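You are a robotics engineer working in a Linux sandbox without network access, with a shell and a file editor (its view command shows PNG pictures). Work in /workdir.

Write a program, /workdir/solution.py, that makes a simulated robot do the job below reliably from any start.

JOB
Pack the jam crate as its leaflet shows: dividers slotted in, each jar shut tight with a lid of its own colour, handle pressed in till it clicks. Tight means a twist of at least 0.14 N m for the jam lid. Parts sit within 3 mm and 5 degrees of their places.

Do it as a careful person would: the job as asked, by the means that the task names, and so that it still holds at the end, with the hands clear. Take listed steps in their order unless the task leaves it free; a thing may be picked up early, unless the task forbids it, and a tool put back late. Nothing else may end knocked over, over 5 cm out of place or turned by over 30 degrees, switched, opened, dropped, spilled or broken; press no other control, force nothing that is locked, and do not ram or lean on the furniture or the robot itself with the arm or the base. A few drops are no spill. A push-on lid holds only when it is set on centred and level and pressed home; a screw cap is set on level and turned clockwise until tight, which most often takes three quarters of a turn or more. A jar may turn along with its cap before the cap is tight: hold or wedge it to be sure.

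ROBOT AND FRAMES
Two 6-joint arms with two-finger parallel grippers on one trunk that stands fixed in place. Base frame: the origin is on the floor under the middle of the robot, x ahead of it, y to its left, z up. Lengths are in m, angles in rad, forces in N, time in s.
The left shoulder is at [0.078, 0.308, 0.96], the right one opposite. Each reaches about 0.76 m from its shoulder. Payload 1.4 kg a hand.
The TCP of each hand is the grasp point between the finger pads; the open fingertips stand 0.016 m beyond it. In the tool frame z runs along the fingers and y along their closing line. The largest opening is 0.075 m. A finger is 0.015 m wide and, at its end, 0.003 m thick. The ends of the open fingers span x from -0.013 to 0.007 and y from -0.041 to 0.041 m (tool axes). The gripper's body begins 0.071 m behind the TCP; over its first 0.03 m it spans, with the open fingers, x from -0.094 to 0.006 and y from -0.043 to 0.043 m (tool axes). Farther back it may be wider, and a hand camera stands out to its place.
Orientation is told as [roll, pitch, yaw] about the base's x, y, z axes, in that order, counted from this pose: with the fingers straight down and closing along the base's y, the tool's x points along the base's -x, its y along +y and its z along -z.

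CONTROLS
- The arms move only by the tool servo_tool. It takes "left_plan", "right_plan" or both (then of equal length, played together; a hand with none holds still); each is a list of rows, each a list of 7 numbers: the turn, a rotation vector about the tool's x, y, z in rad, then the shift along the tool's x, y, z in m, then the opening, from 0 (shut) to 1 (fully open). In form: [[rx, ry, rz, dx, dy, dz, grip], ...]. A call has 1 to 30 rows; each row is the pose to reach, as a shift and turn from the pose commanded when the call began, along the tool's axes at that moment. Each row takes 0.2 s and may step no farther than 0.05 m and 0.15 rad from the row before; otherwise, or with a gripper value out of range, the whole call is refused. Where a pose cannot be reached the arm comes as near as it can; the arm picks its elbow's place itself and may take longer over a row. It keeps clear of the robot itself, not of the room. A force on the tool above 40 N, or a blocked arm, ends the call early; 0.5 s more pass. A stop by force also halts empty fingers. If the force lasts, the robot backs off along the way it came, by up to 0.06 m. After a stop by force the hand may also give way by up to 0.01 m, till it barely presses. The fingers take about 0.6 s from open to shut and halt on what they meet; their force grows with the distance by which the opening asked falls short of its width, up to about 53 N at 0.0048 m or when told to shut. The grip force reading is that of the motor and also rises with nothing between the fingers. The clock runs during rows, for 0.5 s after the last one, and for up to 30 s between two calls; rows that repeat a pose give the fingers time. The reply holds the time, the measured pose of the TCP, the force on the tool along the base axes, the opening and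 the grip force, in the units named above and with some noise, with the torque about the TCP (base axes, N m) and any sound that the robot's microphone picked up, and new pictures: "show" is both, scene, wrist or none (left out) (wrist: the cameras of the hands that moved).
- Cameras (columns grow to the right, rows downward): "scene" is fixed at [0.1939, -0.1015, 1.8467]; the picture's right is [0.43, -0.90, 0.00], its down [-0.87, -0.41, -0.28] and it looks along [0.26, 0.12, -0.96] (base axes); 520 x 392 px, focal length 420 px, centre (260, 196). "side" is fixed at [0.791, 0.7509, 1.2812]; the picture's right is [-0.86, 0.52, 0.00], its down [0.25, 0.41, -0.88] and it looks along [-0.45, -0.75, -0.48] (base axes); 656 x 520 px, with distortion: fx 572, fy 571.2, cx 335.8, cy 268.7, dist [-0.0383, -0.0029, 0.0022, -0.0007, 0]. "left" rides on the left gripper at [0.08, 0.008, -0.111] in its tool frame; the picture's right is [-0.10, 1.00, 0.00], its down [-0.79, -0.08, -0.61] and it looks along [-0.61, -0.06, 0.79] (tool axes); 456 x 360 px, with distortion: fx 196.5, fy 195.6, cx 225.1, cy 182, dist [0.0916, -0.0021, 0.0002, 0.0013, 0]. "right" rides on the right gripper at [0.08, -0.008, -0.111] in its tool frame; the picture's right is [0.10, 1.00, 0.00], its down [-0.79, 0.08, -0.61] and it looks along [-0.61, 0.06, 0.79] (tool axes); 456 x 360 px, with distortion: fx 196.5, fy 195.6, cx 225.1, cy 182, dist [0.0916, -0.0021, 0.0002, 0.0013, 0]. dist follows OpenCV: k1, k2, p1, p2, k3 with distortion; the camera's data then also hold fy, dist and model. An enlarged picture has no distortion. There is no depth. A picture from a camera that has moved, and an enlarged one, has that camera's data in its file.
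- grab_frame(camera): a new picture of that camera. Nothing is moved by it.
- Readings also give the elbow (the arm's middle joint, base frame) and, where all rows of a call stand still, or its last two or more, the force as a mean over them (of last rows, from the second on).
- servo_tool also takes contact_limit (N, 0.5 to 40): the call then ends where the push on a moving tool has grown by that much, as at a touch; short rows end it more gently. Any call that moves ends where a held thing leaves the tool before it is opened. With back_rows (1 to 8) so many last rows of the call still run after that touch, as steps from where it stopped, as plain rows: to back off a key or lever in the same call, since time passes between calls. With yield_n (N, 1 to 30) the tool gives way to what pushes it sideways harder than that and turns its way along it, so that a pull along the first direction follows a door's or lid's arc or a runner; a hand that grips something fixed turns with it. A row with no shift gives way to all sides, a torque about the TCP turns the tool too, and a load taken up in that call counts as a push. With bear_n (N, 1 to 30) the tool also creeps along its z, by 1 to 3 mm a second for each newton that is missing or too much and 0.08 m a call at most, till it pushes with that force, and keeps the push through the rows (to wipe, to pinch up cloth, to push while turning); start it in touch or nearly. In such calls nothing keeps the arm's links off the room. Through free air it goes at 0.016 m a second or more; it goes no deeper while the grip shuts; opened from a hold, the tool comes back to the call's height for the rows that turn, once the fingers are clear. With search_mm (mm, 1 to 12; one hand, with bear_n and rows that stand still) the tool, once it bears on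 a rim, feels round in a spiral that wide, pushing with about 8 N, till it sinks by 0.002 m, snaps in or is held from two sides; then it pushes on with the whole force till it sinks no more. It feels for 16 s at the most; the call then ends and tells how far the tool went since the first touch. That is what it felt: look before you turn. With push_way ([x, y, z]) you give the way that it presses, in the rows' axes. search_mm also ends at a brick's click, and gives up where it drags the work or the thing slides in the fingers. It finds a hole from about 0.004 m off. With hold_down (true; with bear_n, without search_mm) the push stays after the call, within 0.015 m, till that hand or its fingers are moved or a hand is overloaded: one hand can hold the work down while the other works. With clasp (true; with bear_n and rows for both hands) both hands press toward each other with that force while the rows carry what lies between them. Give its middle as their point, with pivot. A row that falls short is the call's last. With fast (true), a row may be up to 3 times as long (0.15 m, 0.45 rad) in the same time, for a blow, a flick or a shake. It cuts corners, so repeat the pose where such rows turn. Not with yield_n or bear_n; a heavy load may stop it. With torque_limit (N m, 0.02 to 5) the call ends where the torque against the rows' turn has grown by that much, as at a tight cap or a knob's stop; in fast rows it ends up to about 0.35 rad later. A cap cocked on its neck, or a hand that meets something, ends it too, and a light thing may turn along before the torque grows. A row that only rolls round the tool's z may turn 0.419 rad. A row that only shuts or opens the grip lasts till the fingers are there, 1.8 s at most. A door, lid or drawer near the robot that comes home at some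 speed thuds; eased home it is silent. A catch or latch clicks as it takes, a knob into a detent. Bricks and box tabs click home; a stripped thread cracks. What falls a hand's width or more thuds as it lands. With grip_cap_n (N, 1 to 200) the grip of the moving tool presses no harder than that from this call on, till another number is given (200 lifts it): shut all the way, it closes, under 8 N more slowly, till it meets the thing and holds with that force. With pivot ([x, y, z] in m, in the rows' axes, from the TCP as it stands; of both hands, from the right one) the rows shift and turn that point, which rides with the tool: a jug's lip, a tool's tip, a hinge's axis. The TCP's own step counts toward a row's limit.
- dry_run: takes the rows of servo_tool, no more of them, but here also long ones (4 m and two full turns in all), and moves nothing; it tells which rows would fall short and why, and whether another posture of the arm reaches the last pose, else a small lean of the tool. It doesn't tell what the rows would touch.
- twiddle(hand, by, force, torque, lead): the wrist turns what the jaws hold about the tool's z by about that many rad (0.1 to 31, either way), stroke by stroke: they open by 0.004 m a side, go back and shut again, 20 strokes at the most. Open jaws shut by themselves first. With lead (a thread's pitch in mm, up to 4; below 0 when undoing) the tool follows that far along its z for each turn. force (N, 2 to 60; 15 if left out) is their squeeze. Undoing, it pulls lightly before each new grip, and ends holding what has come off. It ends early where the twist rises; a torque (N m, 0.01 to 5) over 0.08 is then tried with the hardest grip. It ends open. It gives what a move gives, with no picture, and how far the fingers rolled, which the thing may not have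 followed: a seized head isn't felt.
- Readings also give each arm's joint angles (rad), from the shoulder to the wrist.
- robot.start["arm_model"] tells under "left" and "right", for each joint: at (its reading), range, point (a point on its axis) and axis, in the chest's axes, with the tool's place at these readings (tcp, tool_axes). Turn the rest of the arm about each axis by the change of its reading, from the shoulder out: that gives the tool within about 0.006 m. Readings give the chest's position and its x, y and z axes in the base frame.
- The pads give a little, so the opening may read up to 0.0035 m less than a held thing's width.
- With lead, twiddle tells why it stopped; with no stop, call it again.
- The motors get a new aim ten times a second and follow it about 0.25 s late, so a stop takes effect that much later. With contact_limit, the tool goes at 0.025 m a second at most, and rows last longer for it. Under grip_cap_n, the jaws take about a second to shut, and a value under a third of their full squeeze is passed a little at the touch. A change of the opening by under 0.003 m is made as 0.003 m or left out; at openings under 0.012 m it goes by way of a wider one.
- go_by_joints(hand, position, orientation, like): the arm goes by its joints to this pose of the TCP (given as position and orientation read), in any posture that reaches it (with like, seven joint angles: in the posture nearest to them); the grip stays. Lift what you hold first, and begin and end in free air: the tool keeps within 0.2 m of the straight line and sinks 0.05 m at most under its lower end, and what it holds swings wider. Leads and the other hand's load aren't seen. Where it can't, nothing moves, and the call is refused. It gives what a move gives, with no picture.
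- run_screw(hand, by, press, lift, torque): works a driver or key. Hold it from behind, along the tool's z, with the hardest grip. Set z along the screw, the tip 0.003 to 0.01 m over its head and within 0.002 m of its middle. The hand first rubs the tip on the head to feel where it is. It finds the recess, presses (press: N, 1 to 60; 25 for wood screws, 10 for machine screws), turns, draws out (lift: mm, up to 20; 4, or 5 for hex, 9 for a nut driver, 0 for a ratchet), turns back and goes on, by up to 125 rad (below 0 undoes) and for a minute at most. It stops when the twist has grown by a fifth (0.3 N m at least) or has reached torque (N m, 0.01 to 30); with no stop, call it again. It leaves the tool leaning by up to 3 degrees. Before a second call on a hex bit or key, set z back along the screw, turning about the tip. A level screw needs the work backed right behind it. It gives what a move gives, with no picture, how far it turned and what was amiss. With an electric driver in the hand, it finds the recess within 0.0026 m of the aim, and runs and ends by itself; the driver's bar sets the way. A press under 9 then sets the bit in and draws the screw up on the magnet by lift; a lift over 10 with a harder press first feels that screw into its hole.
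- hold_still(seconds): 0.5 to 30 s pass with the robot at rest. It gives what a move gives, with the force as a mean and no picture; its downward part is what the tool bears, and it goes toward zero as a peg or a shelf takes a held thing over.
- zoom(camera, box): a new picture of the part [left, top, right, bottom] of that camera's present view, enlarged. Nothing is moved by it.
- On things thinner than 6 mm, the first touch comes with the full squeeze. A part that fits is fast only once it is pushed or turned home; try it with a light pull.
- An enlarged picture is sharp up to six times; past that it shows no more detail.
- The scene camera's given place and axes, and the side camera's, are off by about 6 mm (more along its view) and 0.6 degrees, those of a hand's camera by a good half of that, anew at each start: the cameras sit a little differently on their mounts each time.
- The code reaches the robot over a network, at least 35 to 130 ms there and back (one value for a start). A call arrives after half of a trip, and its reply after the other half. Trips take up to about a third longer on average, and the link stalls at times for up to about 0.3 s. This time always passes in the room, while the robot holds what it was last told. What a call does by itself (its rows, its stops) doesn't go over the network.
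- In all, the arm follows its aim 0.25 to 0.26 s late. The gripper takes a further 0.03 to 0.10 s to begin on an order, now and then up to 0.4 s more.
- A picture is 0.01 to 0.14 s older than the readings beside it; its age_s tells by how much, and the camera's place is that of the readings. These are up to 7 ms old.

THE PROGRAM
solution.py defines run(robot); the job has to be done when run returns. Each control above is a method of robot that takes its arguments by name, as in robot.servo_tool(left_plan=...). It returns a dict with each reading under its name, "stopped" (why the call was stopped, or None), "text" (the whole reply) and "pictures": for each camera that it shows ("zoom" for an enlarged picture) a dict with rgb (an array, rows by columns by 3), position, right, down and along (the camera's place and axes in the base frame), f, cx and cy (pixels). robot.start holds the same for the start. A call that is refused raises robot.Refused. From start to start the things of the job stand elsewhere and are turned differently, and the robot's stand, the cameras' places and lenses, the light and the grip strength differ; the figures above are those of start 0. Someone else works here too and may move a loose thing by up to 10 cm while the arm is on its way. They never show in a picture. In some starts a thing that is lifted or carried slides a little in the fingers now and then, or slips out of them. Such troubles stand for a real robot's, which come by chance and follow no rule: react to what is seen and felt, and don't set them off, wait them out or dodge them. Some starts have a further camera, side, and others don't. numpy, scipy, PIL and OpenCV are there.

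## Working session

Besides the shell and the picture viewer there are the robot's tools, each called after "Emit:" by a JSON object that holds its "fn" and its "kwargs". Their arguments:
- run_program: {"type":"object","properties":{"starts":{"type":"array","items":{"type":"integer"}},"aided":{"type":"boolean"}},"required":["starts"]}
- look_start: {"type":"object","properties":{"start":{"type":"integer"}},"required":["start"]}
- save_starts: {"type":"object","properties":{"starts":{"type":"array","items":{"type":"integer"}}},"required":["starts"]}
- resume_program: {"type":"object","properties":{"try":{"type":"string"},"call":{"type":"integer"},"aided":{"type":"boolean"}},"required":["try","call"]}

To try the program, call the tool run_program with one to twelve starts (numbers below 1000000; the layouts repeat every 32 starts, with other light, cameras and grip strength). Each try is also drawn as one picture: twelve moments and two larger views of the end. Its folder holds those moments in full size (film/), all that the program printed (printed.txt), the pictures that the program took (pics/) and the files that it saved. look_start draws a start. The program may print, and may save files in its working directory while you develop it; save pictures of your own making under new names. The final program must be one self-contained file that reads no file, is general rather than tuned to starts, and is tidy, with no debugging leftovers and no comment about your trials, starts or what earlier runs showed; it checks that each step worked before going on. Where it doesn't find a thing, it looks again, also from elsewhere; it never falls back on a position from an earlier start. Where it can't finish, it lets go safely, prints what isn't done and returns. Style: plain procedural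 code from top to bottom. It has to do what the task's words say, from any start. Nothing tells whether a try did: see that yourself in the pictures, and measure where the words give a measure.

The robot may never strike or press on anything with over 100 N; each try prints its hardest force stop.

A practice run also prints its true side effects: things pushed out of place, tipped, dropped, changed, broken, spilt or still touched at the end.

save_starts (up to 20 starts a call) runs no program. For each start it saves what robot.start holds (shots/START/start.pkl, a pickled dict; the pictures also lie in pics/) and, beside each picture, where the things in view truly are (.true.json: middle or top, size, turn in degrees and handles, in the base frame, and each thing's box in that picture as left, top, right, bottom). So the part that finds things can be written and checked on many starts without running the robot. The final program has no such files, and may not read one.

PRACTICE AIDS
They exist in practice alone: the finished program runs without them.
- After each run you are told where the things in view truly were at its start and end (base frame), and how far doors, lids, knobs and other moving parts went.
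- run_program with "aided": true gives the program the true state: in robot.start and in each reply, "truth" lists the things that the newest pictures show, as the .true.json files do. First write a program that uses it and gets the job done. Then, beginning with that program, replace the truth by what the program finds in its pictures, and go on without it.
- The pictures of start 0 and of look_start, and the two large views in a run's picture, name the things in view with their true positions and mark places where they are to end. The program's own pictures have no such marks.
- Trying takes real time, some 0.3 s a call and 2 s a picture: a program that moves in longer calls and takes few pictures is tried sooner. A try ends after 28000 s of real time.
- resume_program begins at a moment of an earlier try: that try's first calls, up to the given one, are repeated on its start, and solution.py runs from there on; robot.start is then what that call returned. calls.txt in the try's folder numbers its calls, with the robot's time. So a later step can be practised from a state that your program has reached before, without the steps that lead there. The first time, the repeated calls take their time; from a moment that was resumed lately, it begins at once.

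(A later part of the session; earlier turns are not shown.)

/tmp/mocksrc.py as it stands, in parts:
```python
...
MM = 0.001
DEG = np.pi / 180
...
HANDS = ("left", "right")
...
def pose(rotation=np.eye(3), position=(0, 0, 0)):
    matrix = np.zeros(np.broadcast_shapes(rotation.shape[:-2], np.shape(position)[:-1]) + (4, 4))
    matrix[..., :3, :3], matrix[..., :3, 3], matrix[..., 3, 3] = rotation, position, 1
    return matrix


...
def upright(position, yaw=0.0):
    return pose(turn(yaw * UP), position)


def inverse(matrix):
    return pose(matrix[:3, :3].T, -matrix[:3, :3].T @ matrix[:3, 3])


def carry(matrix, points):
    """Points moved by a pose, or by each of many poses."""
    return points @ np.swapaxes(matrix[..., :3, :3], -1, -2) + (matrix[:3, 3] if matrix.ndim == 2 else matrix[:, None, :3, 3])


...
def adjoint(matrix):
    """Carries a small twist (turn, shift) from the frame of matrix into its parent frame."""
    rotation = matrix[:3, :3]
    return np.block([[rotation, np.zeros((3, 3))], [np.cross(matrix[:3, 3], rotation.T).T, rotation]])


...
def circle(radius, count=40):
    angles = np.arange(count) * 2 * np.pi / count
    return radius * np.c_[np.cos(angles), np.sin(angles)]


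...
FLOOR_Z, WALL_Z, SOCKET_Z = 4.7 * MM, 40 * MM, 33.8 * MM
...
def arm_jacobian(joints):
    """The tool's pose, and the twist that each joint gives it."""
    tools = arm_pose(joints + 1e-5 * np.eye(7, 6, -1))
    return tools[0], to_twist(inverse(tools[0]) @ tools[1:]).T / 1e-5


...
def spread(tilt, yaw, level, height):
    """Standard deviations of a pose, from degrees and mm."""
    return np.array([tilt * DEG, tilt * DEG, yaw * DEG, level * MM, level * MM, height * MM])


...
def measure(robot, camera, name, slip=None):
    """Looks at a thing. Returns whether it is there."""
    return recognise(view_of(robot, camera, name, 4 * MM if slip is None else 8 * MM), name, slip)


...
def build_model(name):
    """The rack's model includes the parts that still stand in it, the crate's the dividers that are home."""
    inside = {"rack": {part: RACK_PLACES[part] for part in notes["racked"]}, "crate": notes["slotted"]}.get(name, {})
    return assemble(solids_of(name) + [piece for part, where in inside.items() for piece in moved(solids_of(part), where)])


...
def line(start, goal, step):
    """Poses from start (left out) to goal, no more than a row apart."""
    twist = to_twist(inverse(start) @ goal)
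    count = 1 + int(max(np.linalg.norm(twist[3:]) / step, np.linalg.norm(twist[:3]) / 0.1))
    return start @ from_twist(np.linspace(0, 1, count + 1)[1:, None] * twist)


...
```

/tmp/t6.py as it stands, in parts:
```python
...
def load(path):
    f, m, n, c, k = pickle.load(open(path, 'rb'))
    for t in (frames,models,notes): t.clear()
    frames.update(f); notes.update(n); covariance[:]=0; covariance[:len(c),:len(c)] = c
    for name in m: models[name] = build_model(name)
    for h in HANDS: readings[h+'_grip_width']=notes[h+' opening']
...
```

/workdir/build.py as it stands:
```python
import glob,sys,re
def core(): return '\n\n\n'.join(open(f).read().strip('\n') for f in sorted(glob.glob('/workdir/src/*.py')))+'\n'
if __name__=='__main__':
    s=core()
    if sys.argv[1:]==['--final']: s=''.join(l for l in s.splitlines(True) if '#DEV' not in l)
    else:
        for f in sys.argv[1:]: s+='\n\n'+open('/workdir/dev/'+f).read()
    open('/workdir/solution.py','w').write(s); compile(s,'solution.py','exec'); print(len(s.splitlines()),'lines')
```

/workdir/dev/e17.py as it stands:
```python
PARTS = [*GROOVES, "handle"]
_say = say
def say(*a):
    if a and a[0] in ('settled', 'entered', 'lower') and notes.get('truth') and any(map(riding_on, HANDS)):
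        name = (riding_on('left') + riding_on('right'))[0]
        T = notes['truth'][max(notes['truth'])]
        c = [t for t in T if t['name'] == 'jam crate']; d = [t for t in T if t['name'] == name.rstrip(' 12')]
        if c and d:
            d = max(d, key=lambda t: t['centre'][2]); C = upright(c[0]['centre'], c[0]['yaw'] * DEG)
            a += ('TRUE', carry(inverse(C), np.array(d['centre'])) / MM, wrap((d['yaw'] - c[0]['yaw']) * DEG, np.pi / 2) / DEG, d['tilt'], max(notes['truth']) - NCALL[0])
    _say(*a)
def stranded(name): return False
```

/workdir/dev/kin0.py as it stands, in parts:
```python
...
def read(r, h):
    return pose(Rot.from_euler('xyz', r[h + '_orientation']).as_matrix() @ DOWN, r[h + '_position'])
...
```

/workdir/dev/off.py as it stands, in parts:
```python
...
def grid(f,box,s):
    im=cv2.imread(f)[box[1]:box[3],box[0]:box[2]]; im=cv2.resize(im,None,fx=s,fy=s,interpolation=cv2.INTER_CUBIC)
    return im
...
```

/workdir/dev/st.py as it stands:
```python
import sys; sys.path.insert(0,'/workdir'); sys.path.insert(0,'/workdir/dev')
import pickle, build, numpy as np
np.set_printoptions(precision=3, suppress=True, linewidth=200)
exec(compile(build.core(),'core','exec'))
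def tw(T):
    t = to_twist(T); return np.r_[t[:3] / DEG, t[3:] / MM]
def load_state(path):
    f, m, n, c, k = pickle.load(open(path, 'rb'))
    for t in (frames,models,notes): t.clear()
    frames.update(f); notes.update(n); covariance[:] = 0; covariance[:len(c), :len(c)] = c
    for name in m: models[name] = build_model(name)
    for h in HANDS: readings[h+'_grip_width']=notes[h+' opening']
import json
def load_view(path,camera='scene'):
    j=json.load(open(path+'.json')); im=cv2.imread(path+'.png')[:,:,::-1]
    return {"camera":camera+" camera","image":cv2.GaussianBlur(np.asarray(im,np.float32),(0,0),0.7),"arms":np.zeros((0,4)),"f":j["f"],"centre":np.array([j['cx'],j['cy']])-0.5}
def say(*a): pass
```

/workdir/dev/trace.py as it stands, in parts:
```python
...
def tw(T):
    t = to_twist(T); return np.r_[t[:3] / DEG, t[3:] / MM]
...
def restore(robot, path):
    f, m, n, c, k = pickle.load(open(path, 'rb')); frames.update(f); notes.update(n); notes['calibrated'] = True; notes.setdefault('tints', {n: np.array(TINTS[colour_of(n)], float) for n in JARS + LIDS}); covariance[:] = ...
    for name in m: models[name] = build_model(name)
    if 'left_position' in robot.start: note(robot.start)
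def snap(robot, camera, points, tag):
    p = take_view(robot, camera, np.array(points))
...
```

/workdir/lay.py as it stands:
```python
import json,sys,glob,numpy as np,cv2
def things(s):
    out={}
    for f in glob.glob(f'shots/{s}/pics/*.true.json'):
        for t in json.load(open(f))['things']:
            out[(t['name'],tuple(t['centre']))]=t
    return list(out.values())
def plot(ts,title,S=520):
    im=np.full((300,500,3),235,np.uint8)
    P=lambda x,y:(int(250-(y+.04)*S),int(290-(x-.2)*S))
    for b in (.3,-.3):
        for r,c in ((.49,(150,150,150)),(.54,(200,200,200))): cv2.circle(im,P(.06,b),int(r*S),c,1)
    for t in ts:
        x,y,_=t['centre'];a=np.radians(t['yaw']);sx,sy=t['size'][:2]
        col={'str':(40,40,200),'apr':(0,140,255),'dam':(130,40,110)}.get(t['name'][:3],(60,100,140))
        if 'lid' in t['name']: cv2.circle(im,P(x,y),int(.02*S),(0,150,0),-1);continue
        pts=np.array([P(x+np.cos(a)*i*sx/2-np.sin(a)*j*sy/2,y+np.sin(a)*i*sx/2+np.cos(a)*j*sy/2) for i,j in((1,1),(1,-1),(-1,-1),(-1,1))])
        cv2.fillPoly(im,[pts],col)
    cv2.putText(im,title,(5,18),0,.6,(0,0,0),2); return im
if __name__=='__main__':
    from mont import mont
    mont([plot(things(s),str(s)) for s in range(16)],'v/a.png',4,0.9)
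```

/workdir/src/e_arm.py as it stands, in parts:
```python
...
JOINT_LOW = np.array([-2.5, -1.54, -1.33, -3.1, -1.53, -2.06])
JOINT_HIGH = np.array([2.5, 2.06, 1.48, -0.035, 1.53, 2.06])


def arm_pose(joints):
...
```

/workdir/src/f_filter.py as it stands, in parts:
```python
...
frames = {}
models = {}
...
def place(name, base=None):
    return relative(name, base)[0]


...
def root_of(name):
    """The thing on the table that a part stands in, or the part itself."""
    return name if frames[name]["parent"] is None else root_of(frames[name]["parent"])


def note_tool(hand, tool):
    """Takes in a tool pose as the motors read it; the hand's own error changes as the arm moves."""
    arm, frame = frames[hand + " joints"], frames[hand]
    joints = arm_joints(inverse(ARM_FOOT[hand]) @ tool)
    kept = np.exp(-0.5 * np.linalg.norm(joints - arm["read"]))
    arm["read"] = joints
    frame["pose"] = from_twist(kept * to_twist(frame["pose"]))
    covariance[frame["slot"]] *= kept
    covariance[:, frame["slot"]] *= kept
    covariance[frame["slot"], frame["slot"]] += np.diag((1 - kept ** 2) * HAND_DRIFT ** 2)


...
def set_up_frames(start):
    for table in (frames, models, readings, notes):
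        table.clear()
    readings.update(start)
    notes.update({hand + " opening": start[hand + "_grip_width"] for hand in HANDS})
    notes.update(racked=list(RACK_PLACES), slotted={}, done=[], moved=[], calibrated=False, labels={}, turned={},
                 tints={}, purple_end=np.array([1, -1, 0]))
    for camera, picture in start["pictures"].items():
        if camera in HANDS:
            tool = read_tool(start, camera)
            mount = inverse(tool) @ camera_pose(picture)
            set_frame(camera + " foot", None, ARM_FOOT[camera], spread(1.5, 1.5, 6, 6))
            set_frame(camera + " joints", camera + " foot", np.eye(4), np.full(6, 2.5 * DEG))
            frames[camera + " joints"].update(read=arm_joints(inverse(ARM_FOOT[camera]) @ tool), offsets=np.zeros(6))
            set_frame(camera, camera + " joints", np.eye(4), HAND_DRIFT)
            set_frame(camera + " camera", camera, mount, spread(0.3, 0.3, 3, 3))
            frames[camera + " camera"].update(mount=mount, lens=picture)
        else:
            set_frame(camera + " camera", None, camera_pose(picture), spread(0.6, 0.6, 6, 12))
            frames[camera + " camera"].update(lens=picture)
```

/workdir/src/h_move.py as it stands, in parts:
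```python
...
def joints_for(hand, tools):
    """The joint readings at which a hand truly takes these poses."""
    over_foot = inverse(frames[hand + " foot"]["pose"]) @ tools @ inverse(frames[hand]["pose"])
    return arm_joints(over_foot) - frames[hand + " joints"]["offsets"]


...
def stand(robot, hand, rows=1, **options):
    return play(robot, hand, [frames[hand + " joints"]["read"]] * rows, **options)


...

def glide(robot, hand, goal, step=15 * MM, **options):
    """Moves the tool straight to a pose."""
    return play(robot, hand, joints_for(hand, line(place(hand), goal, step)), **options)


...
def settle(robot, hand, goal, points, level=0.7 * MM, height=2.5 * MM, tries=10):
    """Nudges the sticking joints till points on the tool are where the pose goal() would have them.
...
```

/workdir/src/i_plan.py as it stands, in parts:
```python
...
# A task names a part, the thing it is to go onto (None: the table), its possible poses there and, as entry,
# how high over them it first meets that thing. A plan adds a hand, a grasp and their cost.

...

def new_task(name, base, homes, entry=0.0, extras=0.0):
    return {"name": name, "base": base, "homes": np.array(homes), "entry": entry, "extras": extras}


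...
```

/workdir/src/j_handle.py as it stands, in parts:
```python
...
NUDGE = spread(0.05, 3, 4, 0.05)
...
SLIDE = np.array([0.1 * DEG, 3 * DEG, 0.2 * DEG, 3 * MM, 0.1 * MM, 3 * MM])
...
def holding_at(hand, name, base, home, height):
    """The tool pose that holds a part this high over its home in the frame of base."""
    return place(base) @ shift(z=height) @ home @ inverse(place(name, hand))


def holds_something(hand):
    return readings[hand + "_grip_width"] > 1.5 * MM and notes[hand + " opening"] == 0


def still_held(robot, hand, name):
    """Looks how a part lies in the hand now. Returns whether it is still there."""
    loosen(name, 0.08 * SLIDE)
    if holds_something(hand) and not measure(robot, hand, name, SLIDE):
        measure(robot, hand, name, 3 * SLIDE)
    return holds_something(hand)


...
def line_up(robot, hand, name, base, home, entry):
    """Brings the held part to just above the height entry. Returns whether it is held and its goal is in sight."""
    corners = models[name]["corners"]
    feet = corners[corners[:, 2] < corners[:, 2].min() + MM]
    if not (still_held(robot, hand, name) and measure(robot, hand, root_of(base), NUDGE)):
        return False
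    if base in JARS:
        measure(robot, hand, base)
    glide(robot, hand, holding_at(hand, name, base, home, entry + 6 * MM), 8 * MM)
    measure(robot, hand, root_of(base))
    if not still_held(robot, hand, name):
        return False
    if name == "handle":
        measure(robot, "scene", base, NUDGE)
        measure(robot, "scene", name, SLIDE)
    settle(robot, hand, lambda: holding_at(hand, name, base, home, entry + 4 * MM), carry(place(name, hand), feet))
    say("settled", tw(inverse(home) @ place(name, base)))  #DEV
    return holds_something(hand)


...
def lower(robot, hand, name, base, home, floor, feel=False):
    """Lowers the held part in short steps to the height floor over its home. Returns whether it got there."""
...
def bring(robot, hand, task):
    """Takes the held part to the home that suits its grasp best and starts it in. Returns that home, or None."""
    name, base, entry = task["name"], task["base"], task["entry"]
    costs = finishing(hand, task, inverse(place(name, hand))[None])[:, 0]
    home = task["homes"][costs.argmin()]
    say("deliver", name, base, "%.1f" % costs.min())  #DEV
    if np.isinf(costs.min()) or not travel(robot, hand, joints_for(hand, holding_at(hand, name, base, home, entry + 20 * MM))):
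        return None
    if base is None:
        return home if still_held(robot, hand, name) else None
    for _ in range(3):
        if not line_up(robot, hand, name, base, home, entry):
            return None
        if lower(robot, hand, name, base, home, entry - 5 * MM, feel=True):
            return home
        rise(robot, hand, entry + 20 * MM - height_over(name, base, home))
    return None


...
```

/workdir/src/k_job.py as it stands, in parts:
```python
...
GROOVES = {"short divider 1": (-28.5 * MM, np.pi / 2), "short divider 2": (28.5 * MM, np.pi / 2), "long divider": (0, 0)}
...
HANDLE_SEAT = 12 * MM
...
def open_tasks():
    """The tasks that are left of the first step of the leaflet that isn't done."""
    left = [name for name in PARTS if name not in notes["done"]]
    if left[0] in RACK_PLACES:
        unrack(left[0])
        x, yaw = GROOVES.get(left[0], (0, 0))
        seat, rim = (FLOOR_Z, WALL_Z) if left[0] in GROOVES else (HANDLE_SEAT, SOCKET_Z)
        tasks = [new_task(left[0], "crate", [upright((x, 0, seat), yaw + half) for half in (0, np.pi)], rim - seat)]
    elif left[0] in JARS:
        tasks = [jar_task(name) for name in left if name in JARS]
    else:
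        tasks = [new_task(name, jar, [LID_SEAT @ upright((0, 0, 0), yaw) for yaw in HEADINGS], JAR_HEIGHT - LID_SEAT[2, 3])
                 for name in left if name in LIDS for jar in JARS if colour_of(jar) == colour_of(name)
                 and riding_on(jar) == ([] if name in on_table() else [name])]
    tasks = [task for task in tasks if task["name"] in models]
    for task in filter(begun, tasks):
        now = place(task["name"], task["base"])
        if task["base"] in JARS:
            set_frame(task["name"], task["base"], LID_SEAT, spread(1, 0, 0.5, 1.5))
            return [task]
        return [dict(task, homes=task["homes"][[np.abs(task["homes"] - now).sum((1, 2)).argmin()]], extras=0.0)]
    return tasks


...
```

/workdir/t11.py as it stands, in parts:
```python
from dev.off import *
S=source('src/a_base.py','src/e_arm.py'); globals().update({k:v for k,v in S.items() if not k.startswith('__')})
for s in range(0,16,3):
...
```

Emit:
{"fn": "run_program", "kwargs": {"starts": [0,8,13,15,75]}}

```text
start 0: the program ran to its end; ended at 180 s after 286 calls; force stops 0; side effects: none; picture: runs/032_start0/film.png
truly, at the start (base frame, m): jam crate middle [0.604, -0.107, 0.76], turned -84.0 degrees; short divider middle [0.571, -0.301, 0.763], turned 3.0 degrees; short divider middle [0.573, -0.34, 0.763], turned 3.0 degrees; long divider middle [0.575, -0.38, 0.763], turned 3.0 degrees; strawberry jam jar middle [0.427, 0.083, 0.773], turned -98.0 degrees; strawberry jam jar middle [0.647, 0.148, 0.773], turned 8.0 degrees; apricot jam jar middle [0.536, 0.089, 0.773], turned -10.0 degrees; apricot jam jar middle [0.405, 0.178, 0.773], turned 179.0 degrees; damson jam jar middle [0.616, 0.064, 0.773], turned -76.0 degrees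; damson jam jar middle [0.402, -0.008, 0.773], turned 26.0 degrees; jam lid middle [0.478, -0.064, 0.747], turned -73.0 degrees; jam lid middle [0.393, -0.408, 0.747], turned -166.0 degrees; jam lid middle [0.346, 0.069, 0.747], turned -41.0 degrees; jam lid middle [0.487, -0.221, 0.747], turned 148.0 degrees; jam lid middle [0.392, -0.221, 0.747], turned -11.0 degrees; jam lid middle [0.485, -0.148, 0.747], turned -23.0 degrees
truly, at the end (base frame, m): jam crate middle [0.604, -0.107, 0.76], turned -84.0 degrees; short divider middle [0.571, -0.301, 0.763], turned 3.0 degrees; short divider middle [0.573, -0.34, 0.763], turned 3.0 degrees; long divider middle [0.575, -0.38, 0.763], turned 3.0 degrees; strawberry jam jar middle [0.427, 0.083, 0.773], turned -98.0 degrees; strawberry jam jar middle [0.647, 0.148, 0.773], turned 8.0 degrees; apricot jam jar middle [0.536, 0.089, 0.773], turned -10.0 degrees; apricot jam jar middle [0.405, 0.178, 0.773], turned 179.0 degrees; damson jam jar middle [0.616, 0.064, 0.773], turned -76.0 degrees; damson jam jar middle [0.402, -0.008, 0.773], turned 26.0 degrees; jam lid middle [0.478, -0.064, 0.747], turned -73.0 degrees; jam lid middle [0.393, -0.408, 0.747], turned -166.0 degrees; jam lid middle [0.346, 0.069, 0.747], turned -41.0 degrees; jam lid middle [0.487, -0.221, 0.747], turned 148.0 degrees; jam lid middle [0.392, -0.221, 0.747], turned -11.0 degrees; jam lid middle [0.485, -0.148, 0.747], turned -23.0 degrees

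start 8: the program ran to its end; ended at 203 s after 286 calls; force stops 0; side effects: none; picture: runs/032_start8/film.png
truly, at the start (base frame, m): jam crate middle [0.545, -0.096, 0.76], turned -91.0 degrees; short divider middle [0.538, -0.246, 0.763], turned -2.0 degrees; short divider middle [0.537, -0.286, 0.763], turned -2.0 degrees; long divider middle [0.536, -0.326, 0.763], turned -2.0 degrees; strawberry jam jar middle [0.41, 0.088, 0.773], turned -56.0 degrees; strawberry jam jar middle [0.564, 0.228, 0.773], turned -102.0 degrees; apricot jam jar middle [0.662, -0.155, 0.773], turned -5.0 degrees; apricot jam jar middle [0.482, 0.191, 0.773], turned 92.0 degrees; damson jam jar middle [0.568, 0.082, 0.773], turned 146.0 degrees; damson jam jar middle [0.35, 0.199, 0.773], turned 171.0 degrees; jam lid middle [0.383, -0.076, 0.747], turned -92.0 degrees; jam lid middle [0.365, -0.349, 0.747], turned 60.0 degrees; jam lid middle [0.42, -0.14, 0.747], turned 1.0 degrees; jam lid middle [0.341, -0.181, 0.747], turned -47.0 degrees; jam lid middle [0.387, -0.279, 0.747], turned 165.0 degrees; jam lid middle [0.374, 0.01, 0.747], turned -91.0 degrees
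truly, at the end (base frame, m): jam crate middle [0.545, -0.096, 0.76], turned -91.0 degrees; short divider middle [0.538, -0.246, 0.763], turned -2.0 degrees; short divider middle [0.537, -0.286, 0.763], turned -2.0 degrees; long divider middle [0.536, -0.326, 0.763], turned -2.0 degrees; strawberry jam jar middle [0.41, 0.088, 0.773], turned -56.0 degrees; strawberry jam jar middle [0.564, 0.228, 0.773], turned -102.0 degrees; apricot jam jar middle [0.662, -0.155, 0.773], turned -5.0 degrees; apricot jam jar middle [0.482, 0.191, 0.773], turned 92.0 degrees; damson jam jar middle [0.568, 0.082, 0.773], turned 146.0 degrees; damson jam jar middle [0.35, 0.199, 0.773], turned 171.0 degrees; jam lid middle [0.383, -0.076, 0.747], turned -92.0 degrees; jam lid middle [0.365, -0.349, 0.747], turned 60.0 degrees; jam lid middle [0.42, -0.14, 0.747], turned 1.0 degrees; jam lid middle [0.341, -0.181, 0.747], turned -47.0 degrees; jam lid middle [0.387, -0.279, 0.747], turned 165.0 degrees; jam lid middle [0.374, 0.01, 0.747], turned -91.0 degrees

start 13: the program ran to its end; ended at 181 s after 288 calls; force stops 0; side effects: none; picture: runs/032_start13/film.png
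truly, at the start (base frame, m): jam crate middle [0.625, -0.09, 0.76], turned 92.0 degrees; short divider middle [0.579, -0.248, 0.763], turned 0.0 degrees; short divider middle [0.579, -0.288, 0.763], turned 0.0 degrees; long divider middle [0.579, -0.328, 0.763], turned 0.0 degrees; strawberry jam jar middle [0.479, 0.004, 0.773], turned 24.0 degrees; strawberry jam jar middle [0.387, 0.057, 0.773], turned -139.0 degrees; apricot jam jar middle [0.469, 0.113, 0.773], turned 13.0 degrees; apricot jam jar middle [0.598, 0.108, 0.773], turned -102.0 degrees; damson jam jar middle [0.407, 0.232, 0.773], turned 4.0 degrees; damson jam jar middle [0.517, -0.086, 0.773], turned 177.0 degrees; jam lid middle [0.377, 0.166, 0.747], turned 1.0 degrees; jam lid middle [0.405, -0.347, 0.747], turned -77.0 degrees; jam lid middle [0.357, -0.094, 0.747], turned -81.0 degrees; jam lid middle [0.469, -0.161, 0.747], turned -30.0 degrees; jam lid middle [0.423, -0.267, 0.747], turned 162.0 degrees; jam lid middle [0.426, -0.095, 0.747], turned 80.0 degrees
truly, at the end (base frame, m): jam crate middle [0.625, -0.09, 0.76], turned 92.0 degrees; short divider middle [0.579, -0.248, 0.763], turned 0.0 degrees; short divider middle [0.579, -0.288, 0.763], turned 0.0 degrees; long divider middle [0.579, -0.328, 0.763], turned 0.0 degrees; strawberry jam jar middle [0.479, 0.004, 0.773], turned 24.0 degrees; strawberry jam jar middle [0.387, 0.057, 0.773], turned -139.0 degrees; apricot jam jar middle [0.469, 0.113, 0.773], turned 13.0 degrees; apricot jam jar middle [0.598, 0.108, 0.773], turned -102.0 degrees; damson jam jar middle [0.407, 0.232, 0.773], turned 4.0 degrees; damson jam jar middle [0.517, -0.086, 0.773], turned 177.0 degrees; jam lid middle [0.377, 0.166, 0.747],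 turned 1.0 degrees; jam lid middle [0.405, -0.347, 0.747], turned -77.0 degrees; jam lid middle [0.357, -0.094, 0.747], turned -81.0 degrees; jam lid middle [0.469, -0.161, 0.747], turned -30.0 degrees; jam lid middle [0.423, -0.267, 0.747], turned 162.0 degrees; jam lid middle [0.426, -0.095, 0.747], turned 80.0 degrees

start 15: the program ran to its end; ended at 184 s after 286 calls; force stops 0; side effects: none; picture: runs/032_start15/film.png
truly, at the start (base frame, m): jam crate middle [0.531, -0.106, 0.76], turned -92.0 degrees; short divider middle [0.519, -0.263, 0.763], turned 8.0 degrees; short divider middle [0.525, -0.302, 0.763], turned 8.0 degrees; long divider middle [0.531, -0.342, 0.763], turned 8.0 degrees; strawberry jam jar middle [0.4, 0.019, 0.773], turned -128.0 degrees; strawberry jam jar middle [0.588, 0.141, 0.773], turned 48.0 degrees; apricot jam jar middle [0.401, 0.13, 0.773], turned -156.0 degrees; apricot jam jar middle [0.322, 0.115, 0.773], turned -165.0 degrees; damson jam jar middle [0.584, 0.061, 0.773], turned 93.0 degrees; damson jam jar middle [0.495, 0.142, 0.773], turned 135.0 degrees; jam lid middle [0.367, -0.253, 0.747], turned 157.0 degrees; jam lid middle [0.347, -0.431, 0.747], turned -2.0 degrees; jam lid middle [0.391, -0.17, 0.747], turned -68.0 degrees; jam lid middle [0.374, -0.09, 0.747], turned 137.0 degrees; jam lid middle [0.348, -0.332, 0.747], turned 0.0 degrees; jam lid middle [0.474, 0.063, 0.747], turned 97.0 degrees
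truly, at the end (base frame, m): jam crate middle [0.531, -0.106, 0.76], turned -92.0 degrees; short divider middle [0.519, -0.263, 0.763], turned 8.0 degrees; short divider middle [0.525, -0.302, 0.763], turned 8.0 degrees; long divider middle [0.531, -0.342, 0.763], turned 8.0 degrees; strawberry jam jar middle [0.4, 0.019, 0.773], turned -128.0 degrees; strawberry jam jar middle [0.588, 0.141, 0.773], turned 48.0 degrees; apricot jam jar middle [0.401, 0.13, 0.773], turned -156.0 degrees; apricot jam jar middle [0.322, 0.115, 0.773], turned -165.0 degrees; damson jam jar middle [0.584, 0.061, 0.773], turned 93.0 degrees; damson jam jar middle [0.495, 0.142, 0.773], turned 135.0 degrees; jam lid middle [0.367, -0.253, 0.747], turned 157.0 degrees; jam lid middle [0.347, -0.431, 0.747], turned -2.0 degrees; jam lid middle [0.391, -0.17, 0.747], turned -68.0 degrees; jam lid middle [0.374, -0.09, 0.747], turned 137.0 degrees; jam lid middle [0.348, -0.332, 0.747], turned 0.0 degrees; jam lid middle [0.474, 0.063, 0.747], turned 97.0 degrees

start 75: the program ran to its end; ended at 186 s after 286 calls; force stops 0; side effects: none; picture: runs/032_start75/film.png
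truly, at the start (base frame, m): jam crate middle [0.528, 0.012, 0.76], turned -90.0 degrees; short divider middle [0.537, -0.146, 0.763], turned -2.0 degrees; short divider middle [0.535, -0.186, 0.763], turned -2.0 degrees; long divider middle [0.533, -0.226, 0.763], turned -2.0 degrees; strawberry jam jar middle [0.424, 0.183, 0.773], turned 100.0 degrees; strawberry jam jar middle [0.597, 0.32, 0.773], turned 90.0 degrees; apricot jam jar middle [0.465, 0.275, 0.773], turned 177.0 degrees; apricot jam jar middle [0.351, 0.302, 0.773], turned 17.0 degrees; damson jam jar middle [0.503, 0.18, 0.773], turned -120.0 degrees; damson jam jar middle [0.391, 0.028, 0.773], turned -8.0 degrees; jam lid middle [0.329, 0.003, 0.747], turned -90.0 degrees; jam lid middle [0.339, -0.244, 0.747], turned -64.0 degrees; jam lid middle [0.314, 0.199, 0.747], turned 54.0 degrees; jam lid middle [0.341, -0.069, 0.747], turned -33.0 degrees; jam lid middle [0.353, -0.145, 0.747], turned -15.0 degrees; jam lid middle [0.416, 0.104, 0.747], turned 114.0 degrees
truly, at the end (base frame, m): jam crate middle [0.528, 0.012, 0.76], turned -90.0 degrees; short divider middle [0.537, -0.146, 0.763], turned -2.0 degrees; short divider middle [0.535, -0.186, 0.763], turned -2.0 degrees; long divider middle [0.533, -0.226, 0.763], turned -2.0 degrees; strawberry jam jar middle [0.424, 0.183, 0.773], turned 100.0 degrees; strawberry jam jar middle [0.597, 0.32, 0.773], turned 90.0 degrees; apricot jam jar middle [0.465, 0.275, 0.773], turned 177.0 degrees; apricot jam jar middle [0.351, 0.302, 0.773], turned 17.0 degrees; damson jam jar middle [0.503, 0.18, 0.773], turned -120.0 degrees; damson jam jar middle [0.391, 0.028, 0.773], turned -8.0 degrees; jam lid middle [0.329, 0.003, 0.747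], turned -90.0 degrees; jam lid middle [0.339, -0.244, 0.747], turned -64.0 degrees; jam lid middle [0.314, 0.199, 0.747], turned 54.0 degrees; jam lid middle [0.341, -0.069, 0.747], turned -33.0 degrees; jam lid middle [0.353, -0.145, 0.747], turned -15.0 degrees; jam lid middle [0.416, 0.104, 0.747], turned 114.0 degrees
```

```bash
cd /workdir/dev; cat > bl2.py <<'EOF'
from st import *
import sys,glob
from scipy.optimize import least_squares
np.set_printoptions(precision=2, suppress=True, linewidth=200)
def play(q,b):
    x=q[0]; out=[]
    for v in q:
        x=np.clip(x,v-b,v+b); out.append(x-v)
    return np.array(out)
for f in sorted(glob.glob('../runs/032_*/backlash_*.pkl'))+['../runs/031_start79/backlash.pkl']:
    D=pickle.load(open(f,'rb'))
    Q=np.array([d['read'] for d in D]); Y=[];J=[];W=[]
    for d in D:
        # crate twist t = -Ad * J dq
        tool,jac=arm_jacobian(d['read'])
        A=adjoint(inverse(d['crate'])@d['tool'])
        J.append(-A@jac); Y.append(d['t']); W.append(np.linalg.cholesky(np.linalg.inv(np.linalg.inv(d['info']+1e-3*np.eye(6))+np.diag(spread(.02,.02,.08,.15)**2))).T)
    J,Y,W=map(np.array,(J,Y,W)); dQ=Q-Q.mean(0)
    def res(p):
        L=np.transpose([play(Q[:,j],abs(p[j])*DEG) for j in range(6)])
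        r=Y-np.einsum('nij,nj->ni',J,L); r=(r-r[4:].mean(0))[4:]
        return r
    s=least_squares(lambda p:np.einsum('nij,nj->ni',W[4:],res(p)).ravel(),np.full(6,.08),loss='soft_l1',diff_step=1e-2)
    print(f[8:],'q %.2f'%np.mean([d['q'] for d in D]),'b',np.abs(s.x),'sd before',res(np.zeros(6)).std(0)/([DEG]*3+[MM]*3),'after',res(s.x).std(0)/([DEG]*3+[MM]*3))
EOF
python3 bl2.py
```

```text
032_start0/backlash_left.pkl q 0.77 b [0.14 0.01 0.01 0.   0.05 0.02] sd before [0.05 0.05 0.12 1.17 1.12 0.4 ] after [0.04 0.04 0.04 0.36 0.24 0.35]
032_start0/backlash_right.pkl q 0.76 b [0.14 0.02 0.01 0.   0.06 0.02] sd before [0.06 0.07 0.12 1.41 0.5  0.46] after [0.05 0.06 0.05 0.4  0.29 0.4 ]
032_start13/backlash_left.pkl q 0.74 b [0.15 0.01 0.01 0.   0.07 0.02] sd before [0.08 0.1  0.13 1.38 1.07 0.74] after [0.06 0.08 0.08 0.55 0.42 0.71]
032_start13/backlash_right.pkl q 0.75 b [0.14 0.02 0.03 0.01 0.11 0.05] sd before [0.1  0.08 0.15 1.46 0.74 0.85] after [0.09 0.08 0.08 0.57 0.51 0.82]
032_start15/backlash_left.pkl q 0.74 b [0.14 0.01 0.   0.   0.06 0.01] sd before [0.07 0.05 0.12 1.16 0.98 0.45] after [0.06 0.03 0.04 0.3  0.32 0.43]
032_start15/backlash_right.pkl q 0.77 b [0.13 0.   0.01 0.02 0.08 0.04] sd before [0.05 0.06 0.12 1.11 0.52 0.3 ] after [0.05 0.06 0.04 0.32 0.32 0.3 ]
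032_start75/backlash_left.pkl q 0.76 b [0.14 0.01 0.   0.01 0.08 0.02] sd before [0.06 0.06 0.11 1.13 0.72 0.4 ] after [0.05 0.06 0.05 0.28 0.29 0.39]
032_start75/backlash_right.pkl q 0.75 b [0.13 0.01 0.   0.01 0.07 0.02] sd before [0.05 0.1  0.13 1.07 0.73 0.38] after [0.05 0.1  0.06 0.34 0.26 0.36]
032_start8/backlash_left.pkl q 0.76 b [0.14 0.01 0.01 0.01 0.06 0.04] sd before [0.05 0.06 0.13 1.16 0.92 0.34] after [0.04 0.05 0.05 0.36 0.32 0.34]
032_start8/backlash_right.pkl q 0.76 b [0.12 0.02 0.   0.   0.1  0.01] sd before [0.05 0.06 0.11 1.14 0.49 0.32] after [0.04 0.08 0.06 0.52 0.28 0.29]
031_start79/backlash.pkl q 0.78 b [0.13 0.02 0.   0.   0.09 0.03] sd before [0.05 0.03 0.09 0.9  0.42 0.24] after [0.04 0.03 0.03 0.34 0.16 0.21]
```

```bash
cd /workdir/dev; cat > bl3.py <<'EOF'
from st import *
import sys,glob
np.set_printoptions(precision=2, suppress=True, linewidth=200)
import matplotlib; matplotlib.use('Agg'); import matplotlib.pyplot as plt
fs=sorted(glob.glob('../runs/032_*/backlash_right.pkl'))
fig,ax=plt.subplots(2,3,figsize=(13,7))
for f in fs:
    D=pickle.load(open(f,'rb'))
    Q=np.array([d['read'] for d in D])/DEG; B=np.array([d['before'] for d in D])/DEG; C=np.array([d['cmd'] for d in D])/DEG
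    for j,a in enumerate(ax.flat):
        a.plot((C-B)[:,j],(Q-B)[:,j],'.',ms=4); a.plot([-2,2],[-2,2],'k',lw=.3); a.set_title('J%d'%(j+1)); a.set_xlim(-1.5,1.5);a.set_ylim(-1.5,1.5); a.grid(True)
plt.tight_layout(); plt.savefig('../v/bl.png',dpi=70)
EOF
python3 bl3.py 2>&1 | tail -3
```

```text
    import matplotlib; matplotlib.use('Agg'); import matplotlib.pyplot as plt
    ^^^^^^^^^^^^^^^^^
ModuleNotFoundError: No module named 'matplotlib'
```

```bash
cd /workdir/dev; cat > bl3.py <<'EOF'
from st import *
import sys,glob
np.set_printoptions(precision=2, suppress=True, linewidth=200)
fs=sorted(glob.glob('../runs/032_*/backlash_*.pkl'))
im=np.full((600,900,3),255,np.uint8)
for f in fs:
    D=pickle.load(open(f,'rb'))
    Q=np.array([d['read'] for d in D])/DEG; B=np.array([d['before'] for d in D])/DEG; C=np.array([d['cmd'] for d in D])/DEG
    for j in range(6):
        o=np.array([150+300*(j%3),150+300*(j//3)]); S=140/(1 if j<3 else 2.)
        cv2.line(im,tuple(map(int,o+(-140,140))),tuple(map(int,o+(140,-140))),(0,0,0));cv2.line(im,tuple(map(int,o+(-140,0))),tuple(map(int,o+(140,0))),(180,180,180));cv2.line(im,tuple(map(int,o+(0,-140))),tuple(map(int,o+(0,140))),(180,180,180))
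        d=(Q-B)[:,j]
        for k,(x,y) in enumerate(zip((C-B)[:,j],d)):
            if k and max(abs(x),abs(y))*S<145: cv2.circle(im,(int(o[0]+x*S),int(o[1]-y*S)),2,(200,0,0) if x*(C-B)[k-1,j]>0 else (0,0,220),-1)
cv2.imwrite('../v/bl.png',im)
EOF
python3 bl3.py 2>&1 | tail -3
```

```text
(no output)
```

View /workdir/v/bl.png

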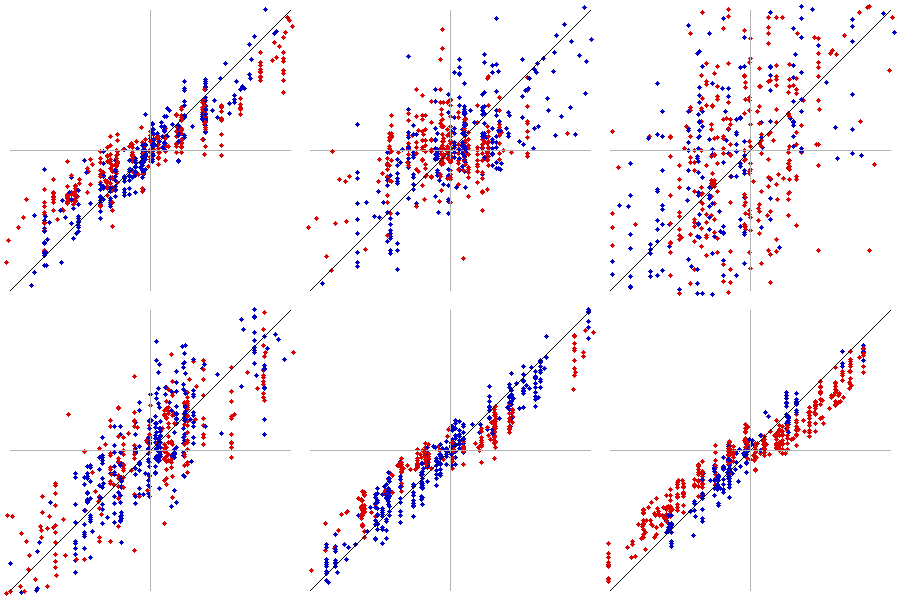

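```bash
cd /workdir; cp -r src bak/src_030; python3 - <<'EOF'
import re
def sub(f,a,b):
    s=open(f).read(); assert s.count(a)==1,(f,a,s.count(a)); open(f,'w').write(s.replace(a,b))
sub('src/e_arm.py','JOINT_HIGH = np.array([2.5, 2.06, 1.48, -0.035, 1.53, 2.06])\n','JOINT_HIGH = np.array([2.5, 2.06, 1.48, -0.035, 1.53, 2.06])\nBACKLASH = np.array([0.137, 0, 0, 0, 0.07, 0]) * DEG  # either way; gravity takes it up in the other joints\n')
sub('src/f_filter.py','''    """Takes in a tool pose as the motors read it; the hand's own error changes as the arm moves."""''','''    """Takes in a tool pose as the motors read it; the links trail them, and the hand's own error changes on the way."""''')
sub('src/f_filter.py','''    arm["read"] = joints
''','''    trail = np.clip(arm["trail"] + arm["read"] - joints, -BACKLASH, BACKLASH)
    arm.update(read=joints, offsets=arm["offsets"] + trail - arm["trail"], trail=trail)
''')
sub('src/f_filter.py','''offsets=np.zeros(6))''','''offsets=np.zeros(6),
                                              trail=np.zeros(6))''')
sub('src/h_move.py','''    """Moves the tool straight to a pose."""
    return play(robot, hand, joints_for(hand, line(place(hand), goal, step)), **options)''','''    """Moves the tool straight to a pose, taking up the backlash of joints that turn back."""
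    arm, path = frames[hand + " joints"], joints_for(hand, line(place(hand), goal, step))
    return play(robot, hand, path + np.clip(3 * (path - arm["read"]), arm["trail"] - BACKLASH, arm["trail"] + BACKLASH))''')
sub('src/h_move.py','def glide(robot, hand, goal, step=15 * MM, **options):','def glide(robot, hand, goal, step=15 * MM):')
sub('src/j_handle.py','''    glide(robot, hand, holding_at(hand, name, base, home, entry + 6 * MM), 8 * MM)
    measure(robot, hand, root_of(base))
    if not still_held(robot, hand, name):
        return False
    if name == "handle":
        measure(robot, "scene", base, NUDGE)
        measure(robot, "scene", name, SLIDE)
    settle(robot, hand, lambda: holding_at(hand, name, base, home, entry + 4 * MM), carry(place(name, hand), feet))
    say("settled", tw(inverse(home) @ place(name, base)))  #DEV
    return holds_something(hand)
''','''    glide(robot, hand, holding_at(hand, name, base, home, entry + 7 * MM), 8 * MM)
    for tries in (3, 10):
        measure(robot, hand, root_of(base))
        if not still_held(robot, hand, name):
            return False
        if name == "handle":
            measure(robot, "scene", base, NUDGE)
            measure(robot, "scene", name, SLIDE)
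        settle(robot, hand, lambda: holding_at(hand, name, base, home, entry + 4 * MM), carry(place(name, hand), feet), tries=tries)
    say("settled", tw(inverse(home) @ place(name, base)))  #DEV
    return holds_something(hand)
''')
sub('src/j_handle.py','''        if lower(robot, hand, name, base, home, entry - 5 * MM, feel=True):''','''        if lower(robot, hand, name, base, home, entry - task["way in"], feel=True):''')
sub('src/i_plan.py','''def new_task(name, base, homes, entry=0.0, extras=0.0):
    return {"name": name, "base": base, "homes": np.array(homes), "entry": entry, "extras": extras}''','''def new_task(name, base, homes, entry=0.0, extras=0.0, way_in=5 * MM):
    return {"name": name, "base": base, "homes": np.array(homes), "entry": entry, "extras": extras, "way in": way_in}''')
sub('src/i_plan.py','''# how high over them it first meets that thing. A plan adds a hand, a grasp and their cost.''','''# how high over them it first meets that thing; after its way in it is guided. A plan adds a hand, a grasp and their cost.''')
sub('src/k_job.py','''        seat, rim = (FLOOR_Z, WALL_Z) if left[0] in GROOVES else (HANDLE_SEAT, SOCKET_Z)
        tasks = [new_task(left[0], "crate", [upright((x, 0, seat), yaw + half) for half in (0, np.pi)], rim - seat)]''','''        level, rim = (FLOOR_Z, WALL_Z) if left[0] in GROOVES else (HANDLE_SEAT, SOCKET_Z)
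        homes = [upright((x, 0, level), yaw + half) for half in (0, np.pi)]
        tasks = [new_task(left[0], "crate", homes, WALL_Z - level, way_in=WALL_Z - rim + 5 * MM)]''')
sub('dev/trace.py',"    for name in m: models[name] = build_model(name)\n","    for name in m: models[name] = build_model(name)\n    for h in HANDS: frames[h + ' joints'].setdefault('trail', np.zeros(6))\n")
EOF
grep -n "glide(.*=.*)" src/*.py | head; grep -n "options" src/*.py; python3 build.py trace.py e17.py; cat dev/mock.py | head -50
```

```text
src/h_move.py:101:def glide(robot, hand, goal, step=15 * MM):
src/h_move.py:142:            glide(robot, hand, shift(z=top - place(hand)[2, 3]) @ place(hand), 8 * MM)
src/j_handle.py:198:    glide(robot, hand, shift(z=6 * MM) @ place(hand))
src/j_handle.py:278:        glide(robot, hand, shift(z=-5 * MM) @ place(hand))
src/h_move.py:70:def play(robot, hand, path, **options):
src/h_move.py:76:        stopped = note(robot.servo_tool(**{hand + "_plan": rows.tolist()}, **options))["stopped"]
src/h_move.py:83:def stand(robot, hand, rows=1, **options):
src/h_move.py:84:    return play(robot, hand, [frames[hand + " joints"]["read"]] * rows, **options)
src/h_move.py:87:def set_opening(robot, hand, opening, **options):
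src/h_move.py:90:    stand(robot, hand, **options)
src/i_plan.py:40:    options = [(pinch(x * MM, y * MM, lowest * MM, yaw, pitch, roll * DEG), cost + ((pitch - 10 * DEG) / (12 * DEG)) ** 2)
src/i_plan.py:42:    return tuple(np.array(column) for column in zip(*options))
1967 lines
"""Offline kinematic stand-in: python3 dev/mock.py devfile starts..."""
import sys,os,time,pickle,traceback; sys.path.insert(0,'/workdir'); os.chdir('/workdir')
import build, numpy as np, cv2
from lay import things
def make(start,files):
    S={}
    src=build.core()+''.join('\n\n'+open('/workdir/dev/'+f).read() for f in files)
    open('/tmp/mocksrc.py','w').write(src)
    st=pickle.load(open(f'/workdir/shots/{start}/start.pkl','rb')); ts=things(start)
    os.makedirs(f'/tmp/mock{start}',exist_ok=True); os.chdir(f'/tmp/mock{start}')
    exec(compile(src,'/tmp/mocksrc.py','exec'),S); os.chdir('/workdir')
    g=type('G',(),{'__getattr__':lambda s,k:S[k]})()
    class R:
        Refused=RuntimeError
        def __init__(s):
            s.start=st; s.T={h:g.read_tool(st,h) for h in g.HANDS}; s.w={h:.075 for h in g.HANDS}; s.t=0; s.turned={}
        def reply(s,stopped=None):
            s.n=getattr(s,'n',0)+1
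            r={'t':s.t,'stopped':stopped,'text':'heard: snap' if s.n%7==0 and g.riding_on('right')==['handle'] else '','pictures':{}}
            for h in g.HANDS:
                r.update({h+'_elbow':[0,0,1.2],h+'_position':s.T[h][:3,3].tolist(),h+'_orientation':g.Rotation.from_matrix(s.T[h][:3,:3]@g.FINGERS_DOWN).as_euler('xyz').tolist(),h+'_grip_width':s.w[h],h+'_grasp_force':0,h+'_wrist_force':[0,0,0],h+'_wrist_torque':[0,0,.5*(s.n%37==0)]})
            return r
        def servo_tool(s,left_plan=None,right_plan=None,**k):
            for h,rows in (('left',left_plan),('right',right_plan)):
                if rows is None: continue
                rows=np.array(rows); assert 1<=len(rows)<=30 and (0<=rows[:,6]).all() and (rows[:,6]<=1).all()
                P=np.r_[[np.eye(4)],g.from_twist(rows[:,:6])]; d=g.to_twist(np.linalg.inv(P[:-1])@P[1:])
                assert np.linalg.norm(d[:,:3],axis=1).max()<=.15 and np.linalg.norm(d[:,3:],axis=1).max()<=.05,'row too long'
                old=s.T[h]; s.T[h]=s.T[h]@P[-1]; s.t+=.5+.2*len(rows); w=rows[-1,6]*.075
                q=g.arm_joints(g.inverse(g.ARM_FOOT[h])@old@P); m=np.minimum(q-g.JOINT_LOW,g.JOINT_HIGH-q).min(0)
                if m.min()<0: print('   LIMIT',h,m.round(2))
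                held=g.riding_on(h)
                for n in held:
                    W=s.T[h]@g.place(n,h); rest=g.TABLE_Z; c=g.inverse(g.place('crate'))@W
                    if n in g.RACK_PLACES: rest+=.006*(abs(c[0,3])>.09 or abs(c[1,3])>.06)
                    if n!='crate' and abs(c[0,3])<.09 and abs(c[1,3])<.06: rest+={'lid':g.FLOOR_Z+g.LID_SEAT[2,3],'handle':.012}.get(g.kind_of(n),g.FLOOR_Z)
                    s.T[h]=g.shift(z=max(0,rest-W[2,3]))@s.T[h]
                if w<.003:
                    near=min((n for n in g.models if n!='rack'),key=lambda n:np.linalg.norm(g.carry(g.place(n),g.models[n]['point'])-g.carry(s.T[h],g.PAD),axis=1).min()+.003*(n=='crate')-.008*n.startswith('lid'))
                    w=g.WIDTHS[g.kind_of(held[0] if held else near)]-.0005
                s.w[h]=w
            return s.reply()
    def find(robot,view):
        col={'str':'red','apr':'orange','dam':'purple'}; cnt={}; k=0; found={}
        for t in ts:
            T=g.upright((*t['centre'][:2],g.TABLE_Z),np.radians(t['yaw']))
            if 'crate' in t['name']: found['crate']=T
            elif 'long' in t['name']: found['rack']=T
            elif 'jar' in t['name']: c=col[t['name'][:3]]; cnt[c]=cnt.get(c,0)+1; found[f'jar {c} {cnt[c]}']=T
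            elif 'lid' in t['name']: found[f"lid {list(g.JAMS)[k%3]} {1+k//3}"]=T; k+=1
```

```bash
cd /workdir; python3 - <<'EOF'
def sub(f,a,b):
    s=open(f).read(); assert s.count(a)==1,(f,a,s.count(a)); open(f,'w').write(s.replace(a,b))
sub('src/h_move.py','def play(robot, hand, path, **options):','def play(robot, hand, path):')
sub('src/h_move.py','rows.tolist()}, **options))','rows.tolist()}))')
sub('src/h_move.py','''def stand(robot, hand, rows=1, **options):
    return play(robot, hand, [frames[hand + " joints"]["read"]] * rows, **options)


def set_opening(robot, hand, opening, **options):''','''def set_opening(robot, hand, opening):''')
sub('src/h_move.py','    stand(robot, hand, **options)\n','    play(robot, hand, [frames[hand + " joints"]["read"]])\n')
EOF
grep -n "stand(" src/*.py dev/e1[5-9].py; sed -e '/^PARTS/d' -e '/^def stranded/d' dev/e17.py > dev/e19.py; python3 build.py trace.py e19.py; timeout 500 python3 dev/mock.py - 13 2>&1 | tail -3
```

```text
1961 lines
KeyError: 'stand'

start 13 sim 163 s real 3 s
```

```bash
cd /workdir; grep -n "stand" dev/mock.py | cut -c1-250; sed -n 50,80p dev/mock.py | cut -c1-260
```

```text
1:"""Offline kinematic stand-in: python3 dev/mock.py devfile starts..."""
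57:    S.update(find_in_view=find,measure=no,recognise=no,view_of=no,take_view=no,undisturbed=no,find_mat=no,map_strangers=no,push_down=lambda r,h,f:g.stand(r,h),MOCK=True)
            elif 'lid' in t['name']: found[f"lid {list(g.JAMS)[k%3]} {1+k//3}"]=T; k+=1
        for n,T in found.items():
            if n not in g.frames: g.models[n]=g.build_model(n); g.set_frame(n,None,T,g.spread(.1,1,1,.1))
        xs=[T[0,3] for T in found.values()]; mid=found['rack'][0,3]-.056; ry=found['rack'][1,3]
        g.notes['mat']=np.array([[mid-.188,ry-.10],[mid+.188,.43]])
        g.notes['room']=g.distance_to(g.on_mat(g.SPOTS,0)&(g.SPOTS[...,1]>ry+.585)); g.notes['labels'].update({n:2 for n in g.JARS})
    no=lambda *a,**k:True
    S.update(find_in_view=find,measure=no,recognise=no,view_of=no,take_view=no,undisturbed=no,find_mat=no,map_strangers=no,push_down=lambda r,h,f:g.stand(r,h),MOCK=True)
    return S,R()
if __name__=='__main__':
    for s in sys.argv[2:]:
        t=time.time(); S,r=make(int(s),['trace.py',*[f for f in sys.argv[1].split(',') if f!='-']]); os.chdir(f'/tmp/mock{s}')
        try: S['run'](r)
        except Exception: print(traceback.format_exc()[-900:])
        os.chdir('/workdir'); print('start',s,'sim %.0f s'%r.t,'real %.0f s'%(time.time()-t))
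```

```bash
cd /workdir; sed -i 's/g.stand(r,h)/g.play(r,h,[g.frames[h+" joints"]["read"]])/' dev/mock.py; timeout 500 python3 dev/mock.py - 13 8 2>&1 | tail -5
```

```text
The crate is packed.
start 13 sim 876 s real 9 s
   LIMIT right [ 2.   1.1  0.4 -0.   1.4  1. ]
The crate is packed.
start 8 sim 837 s real 7 s
```

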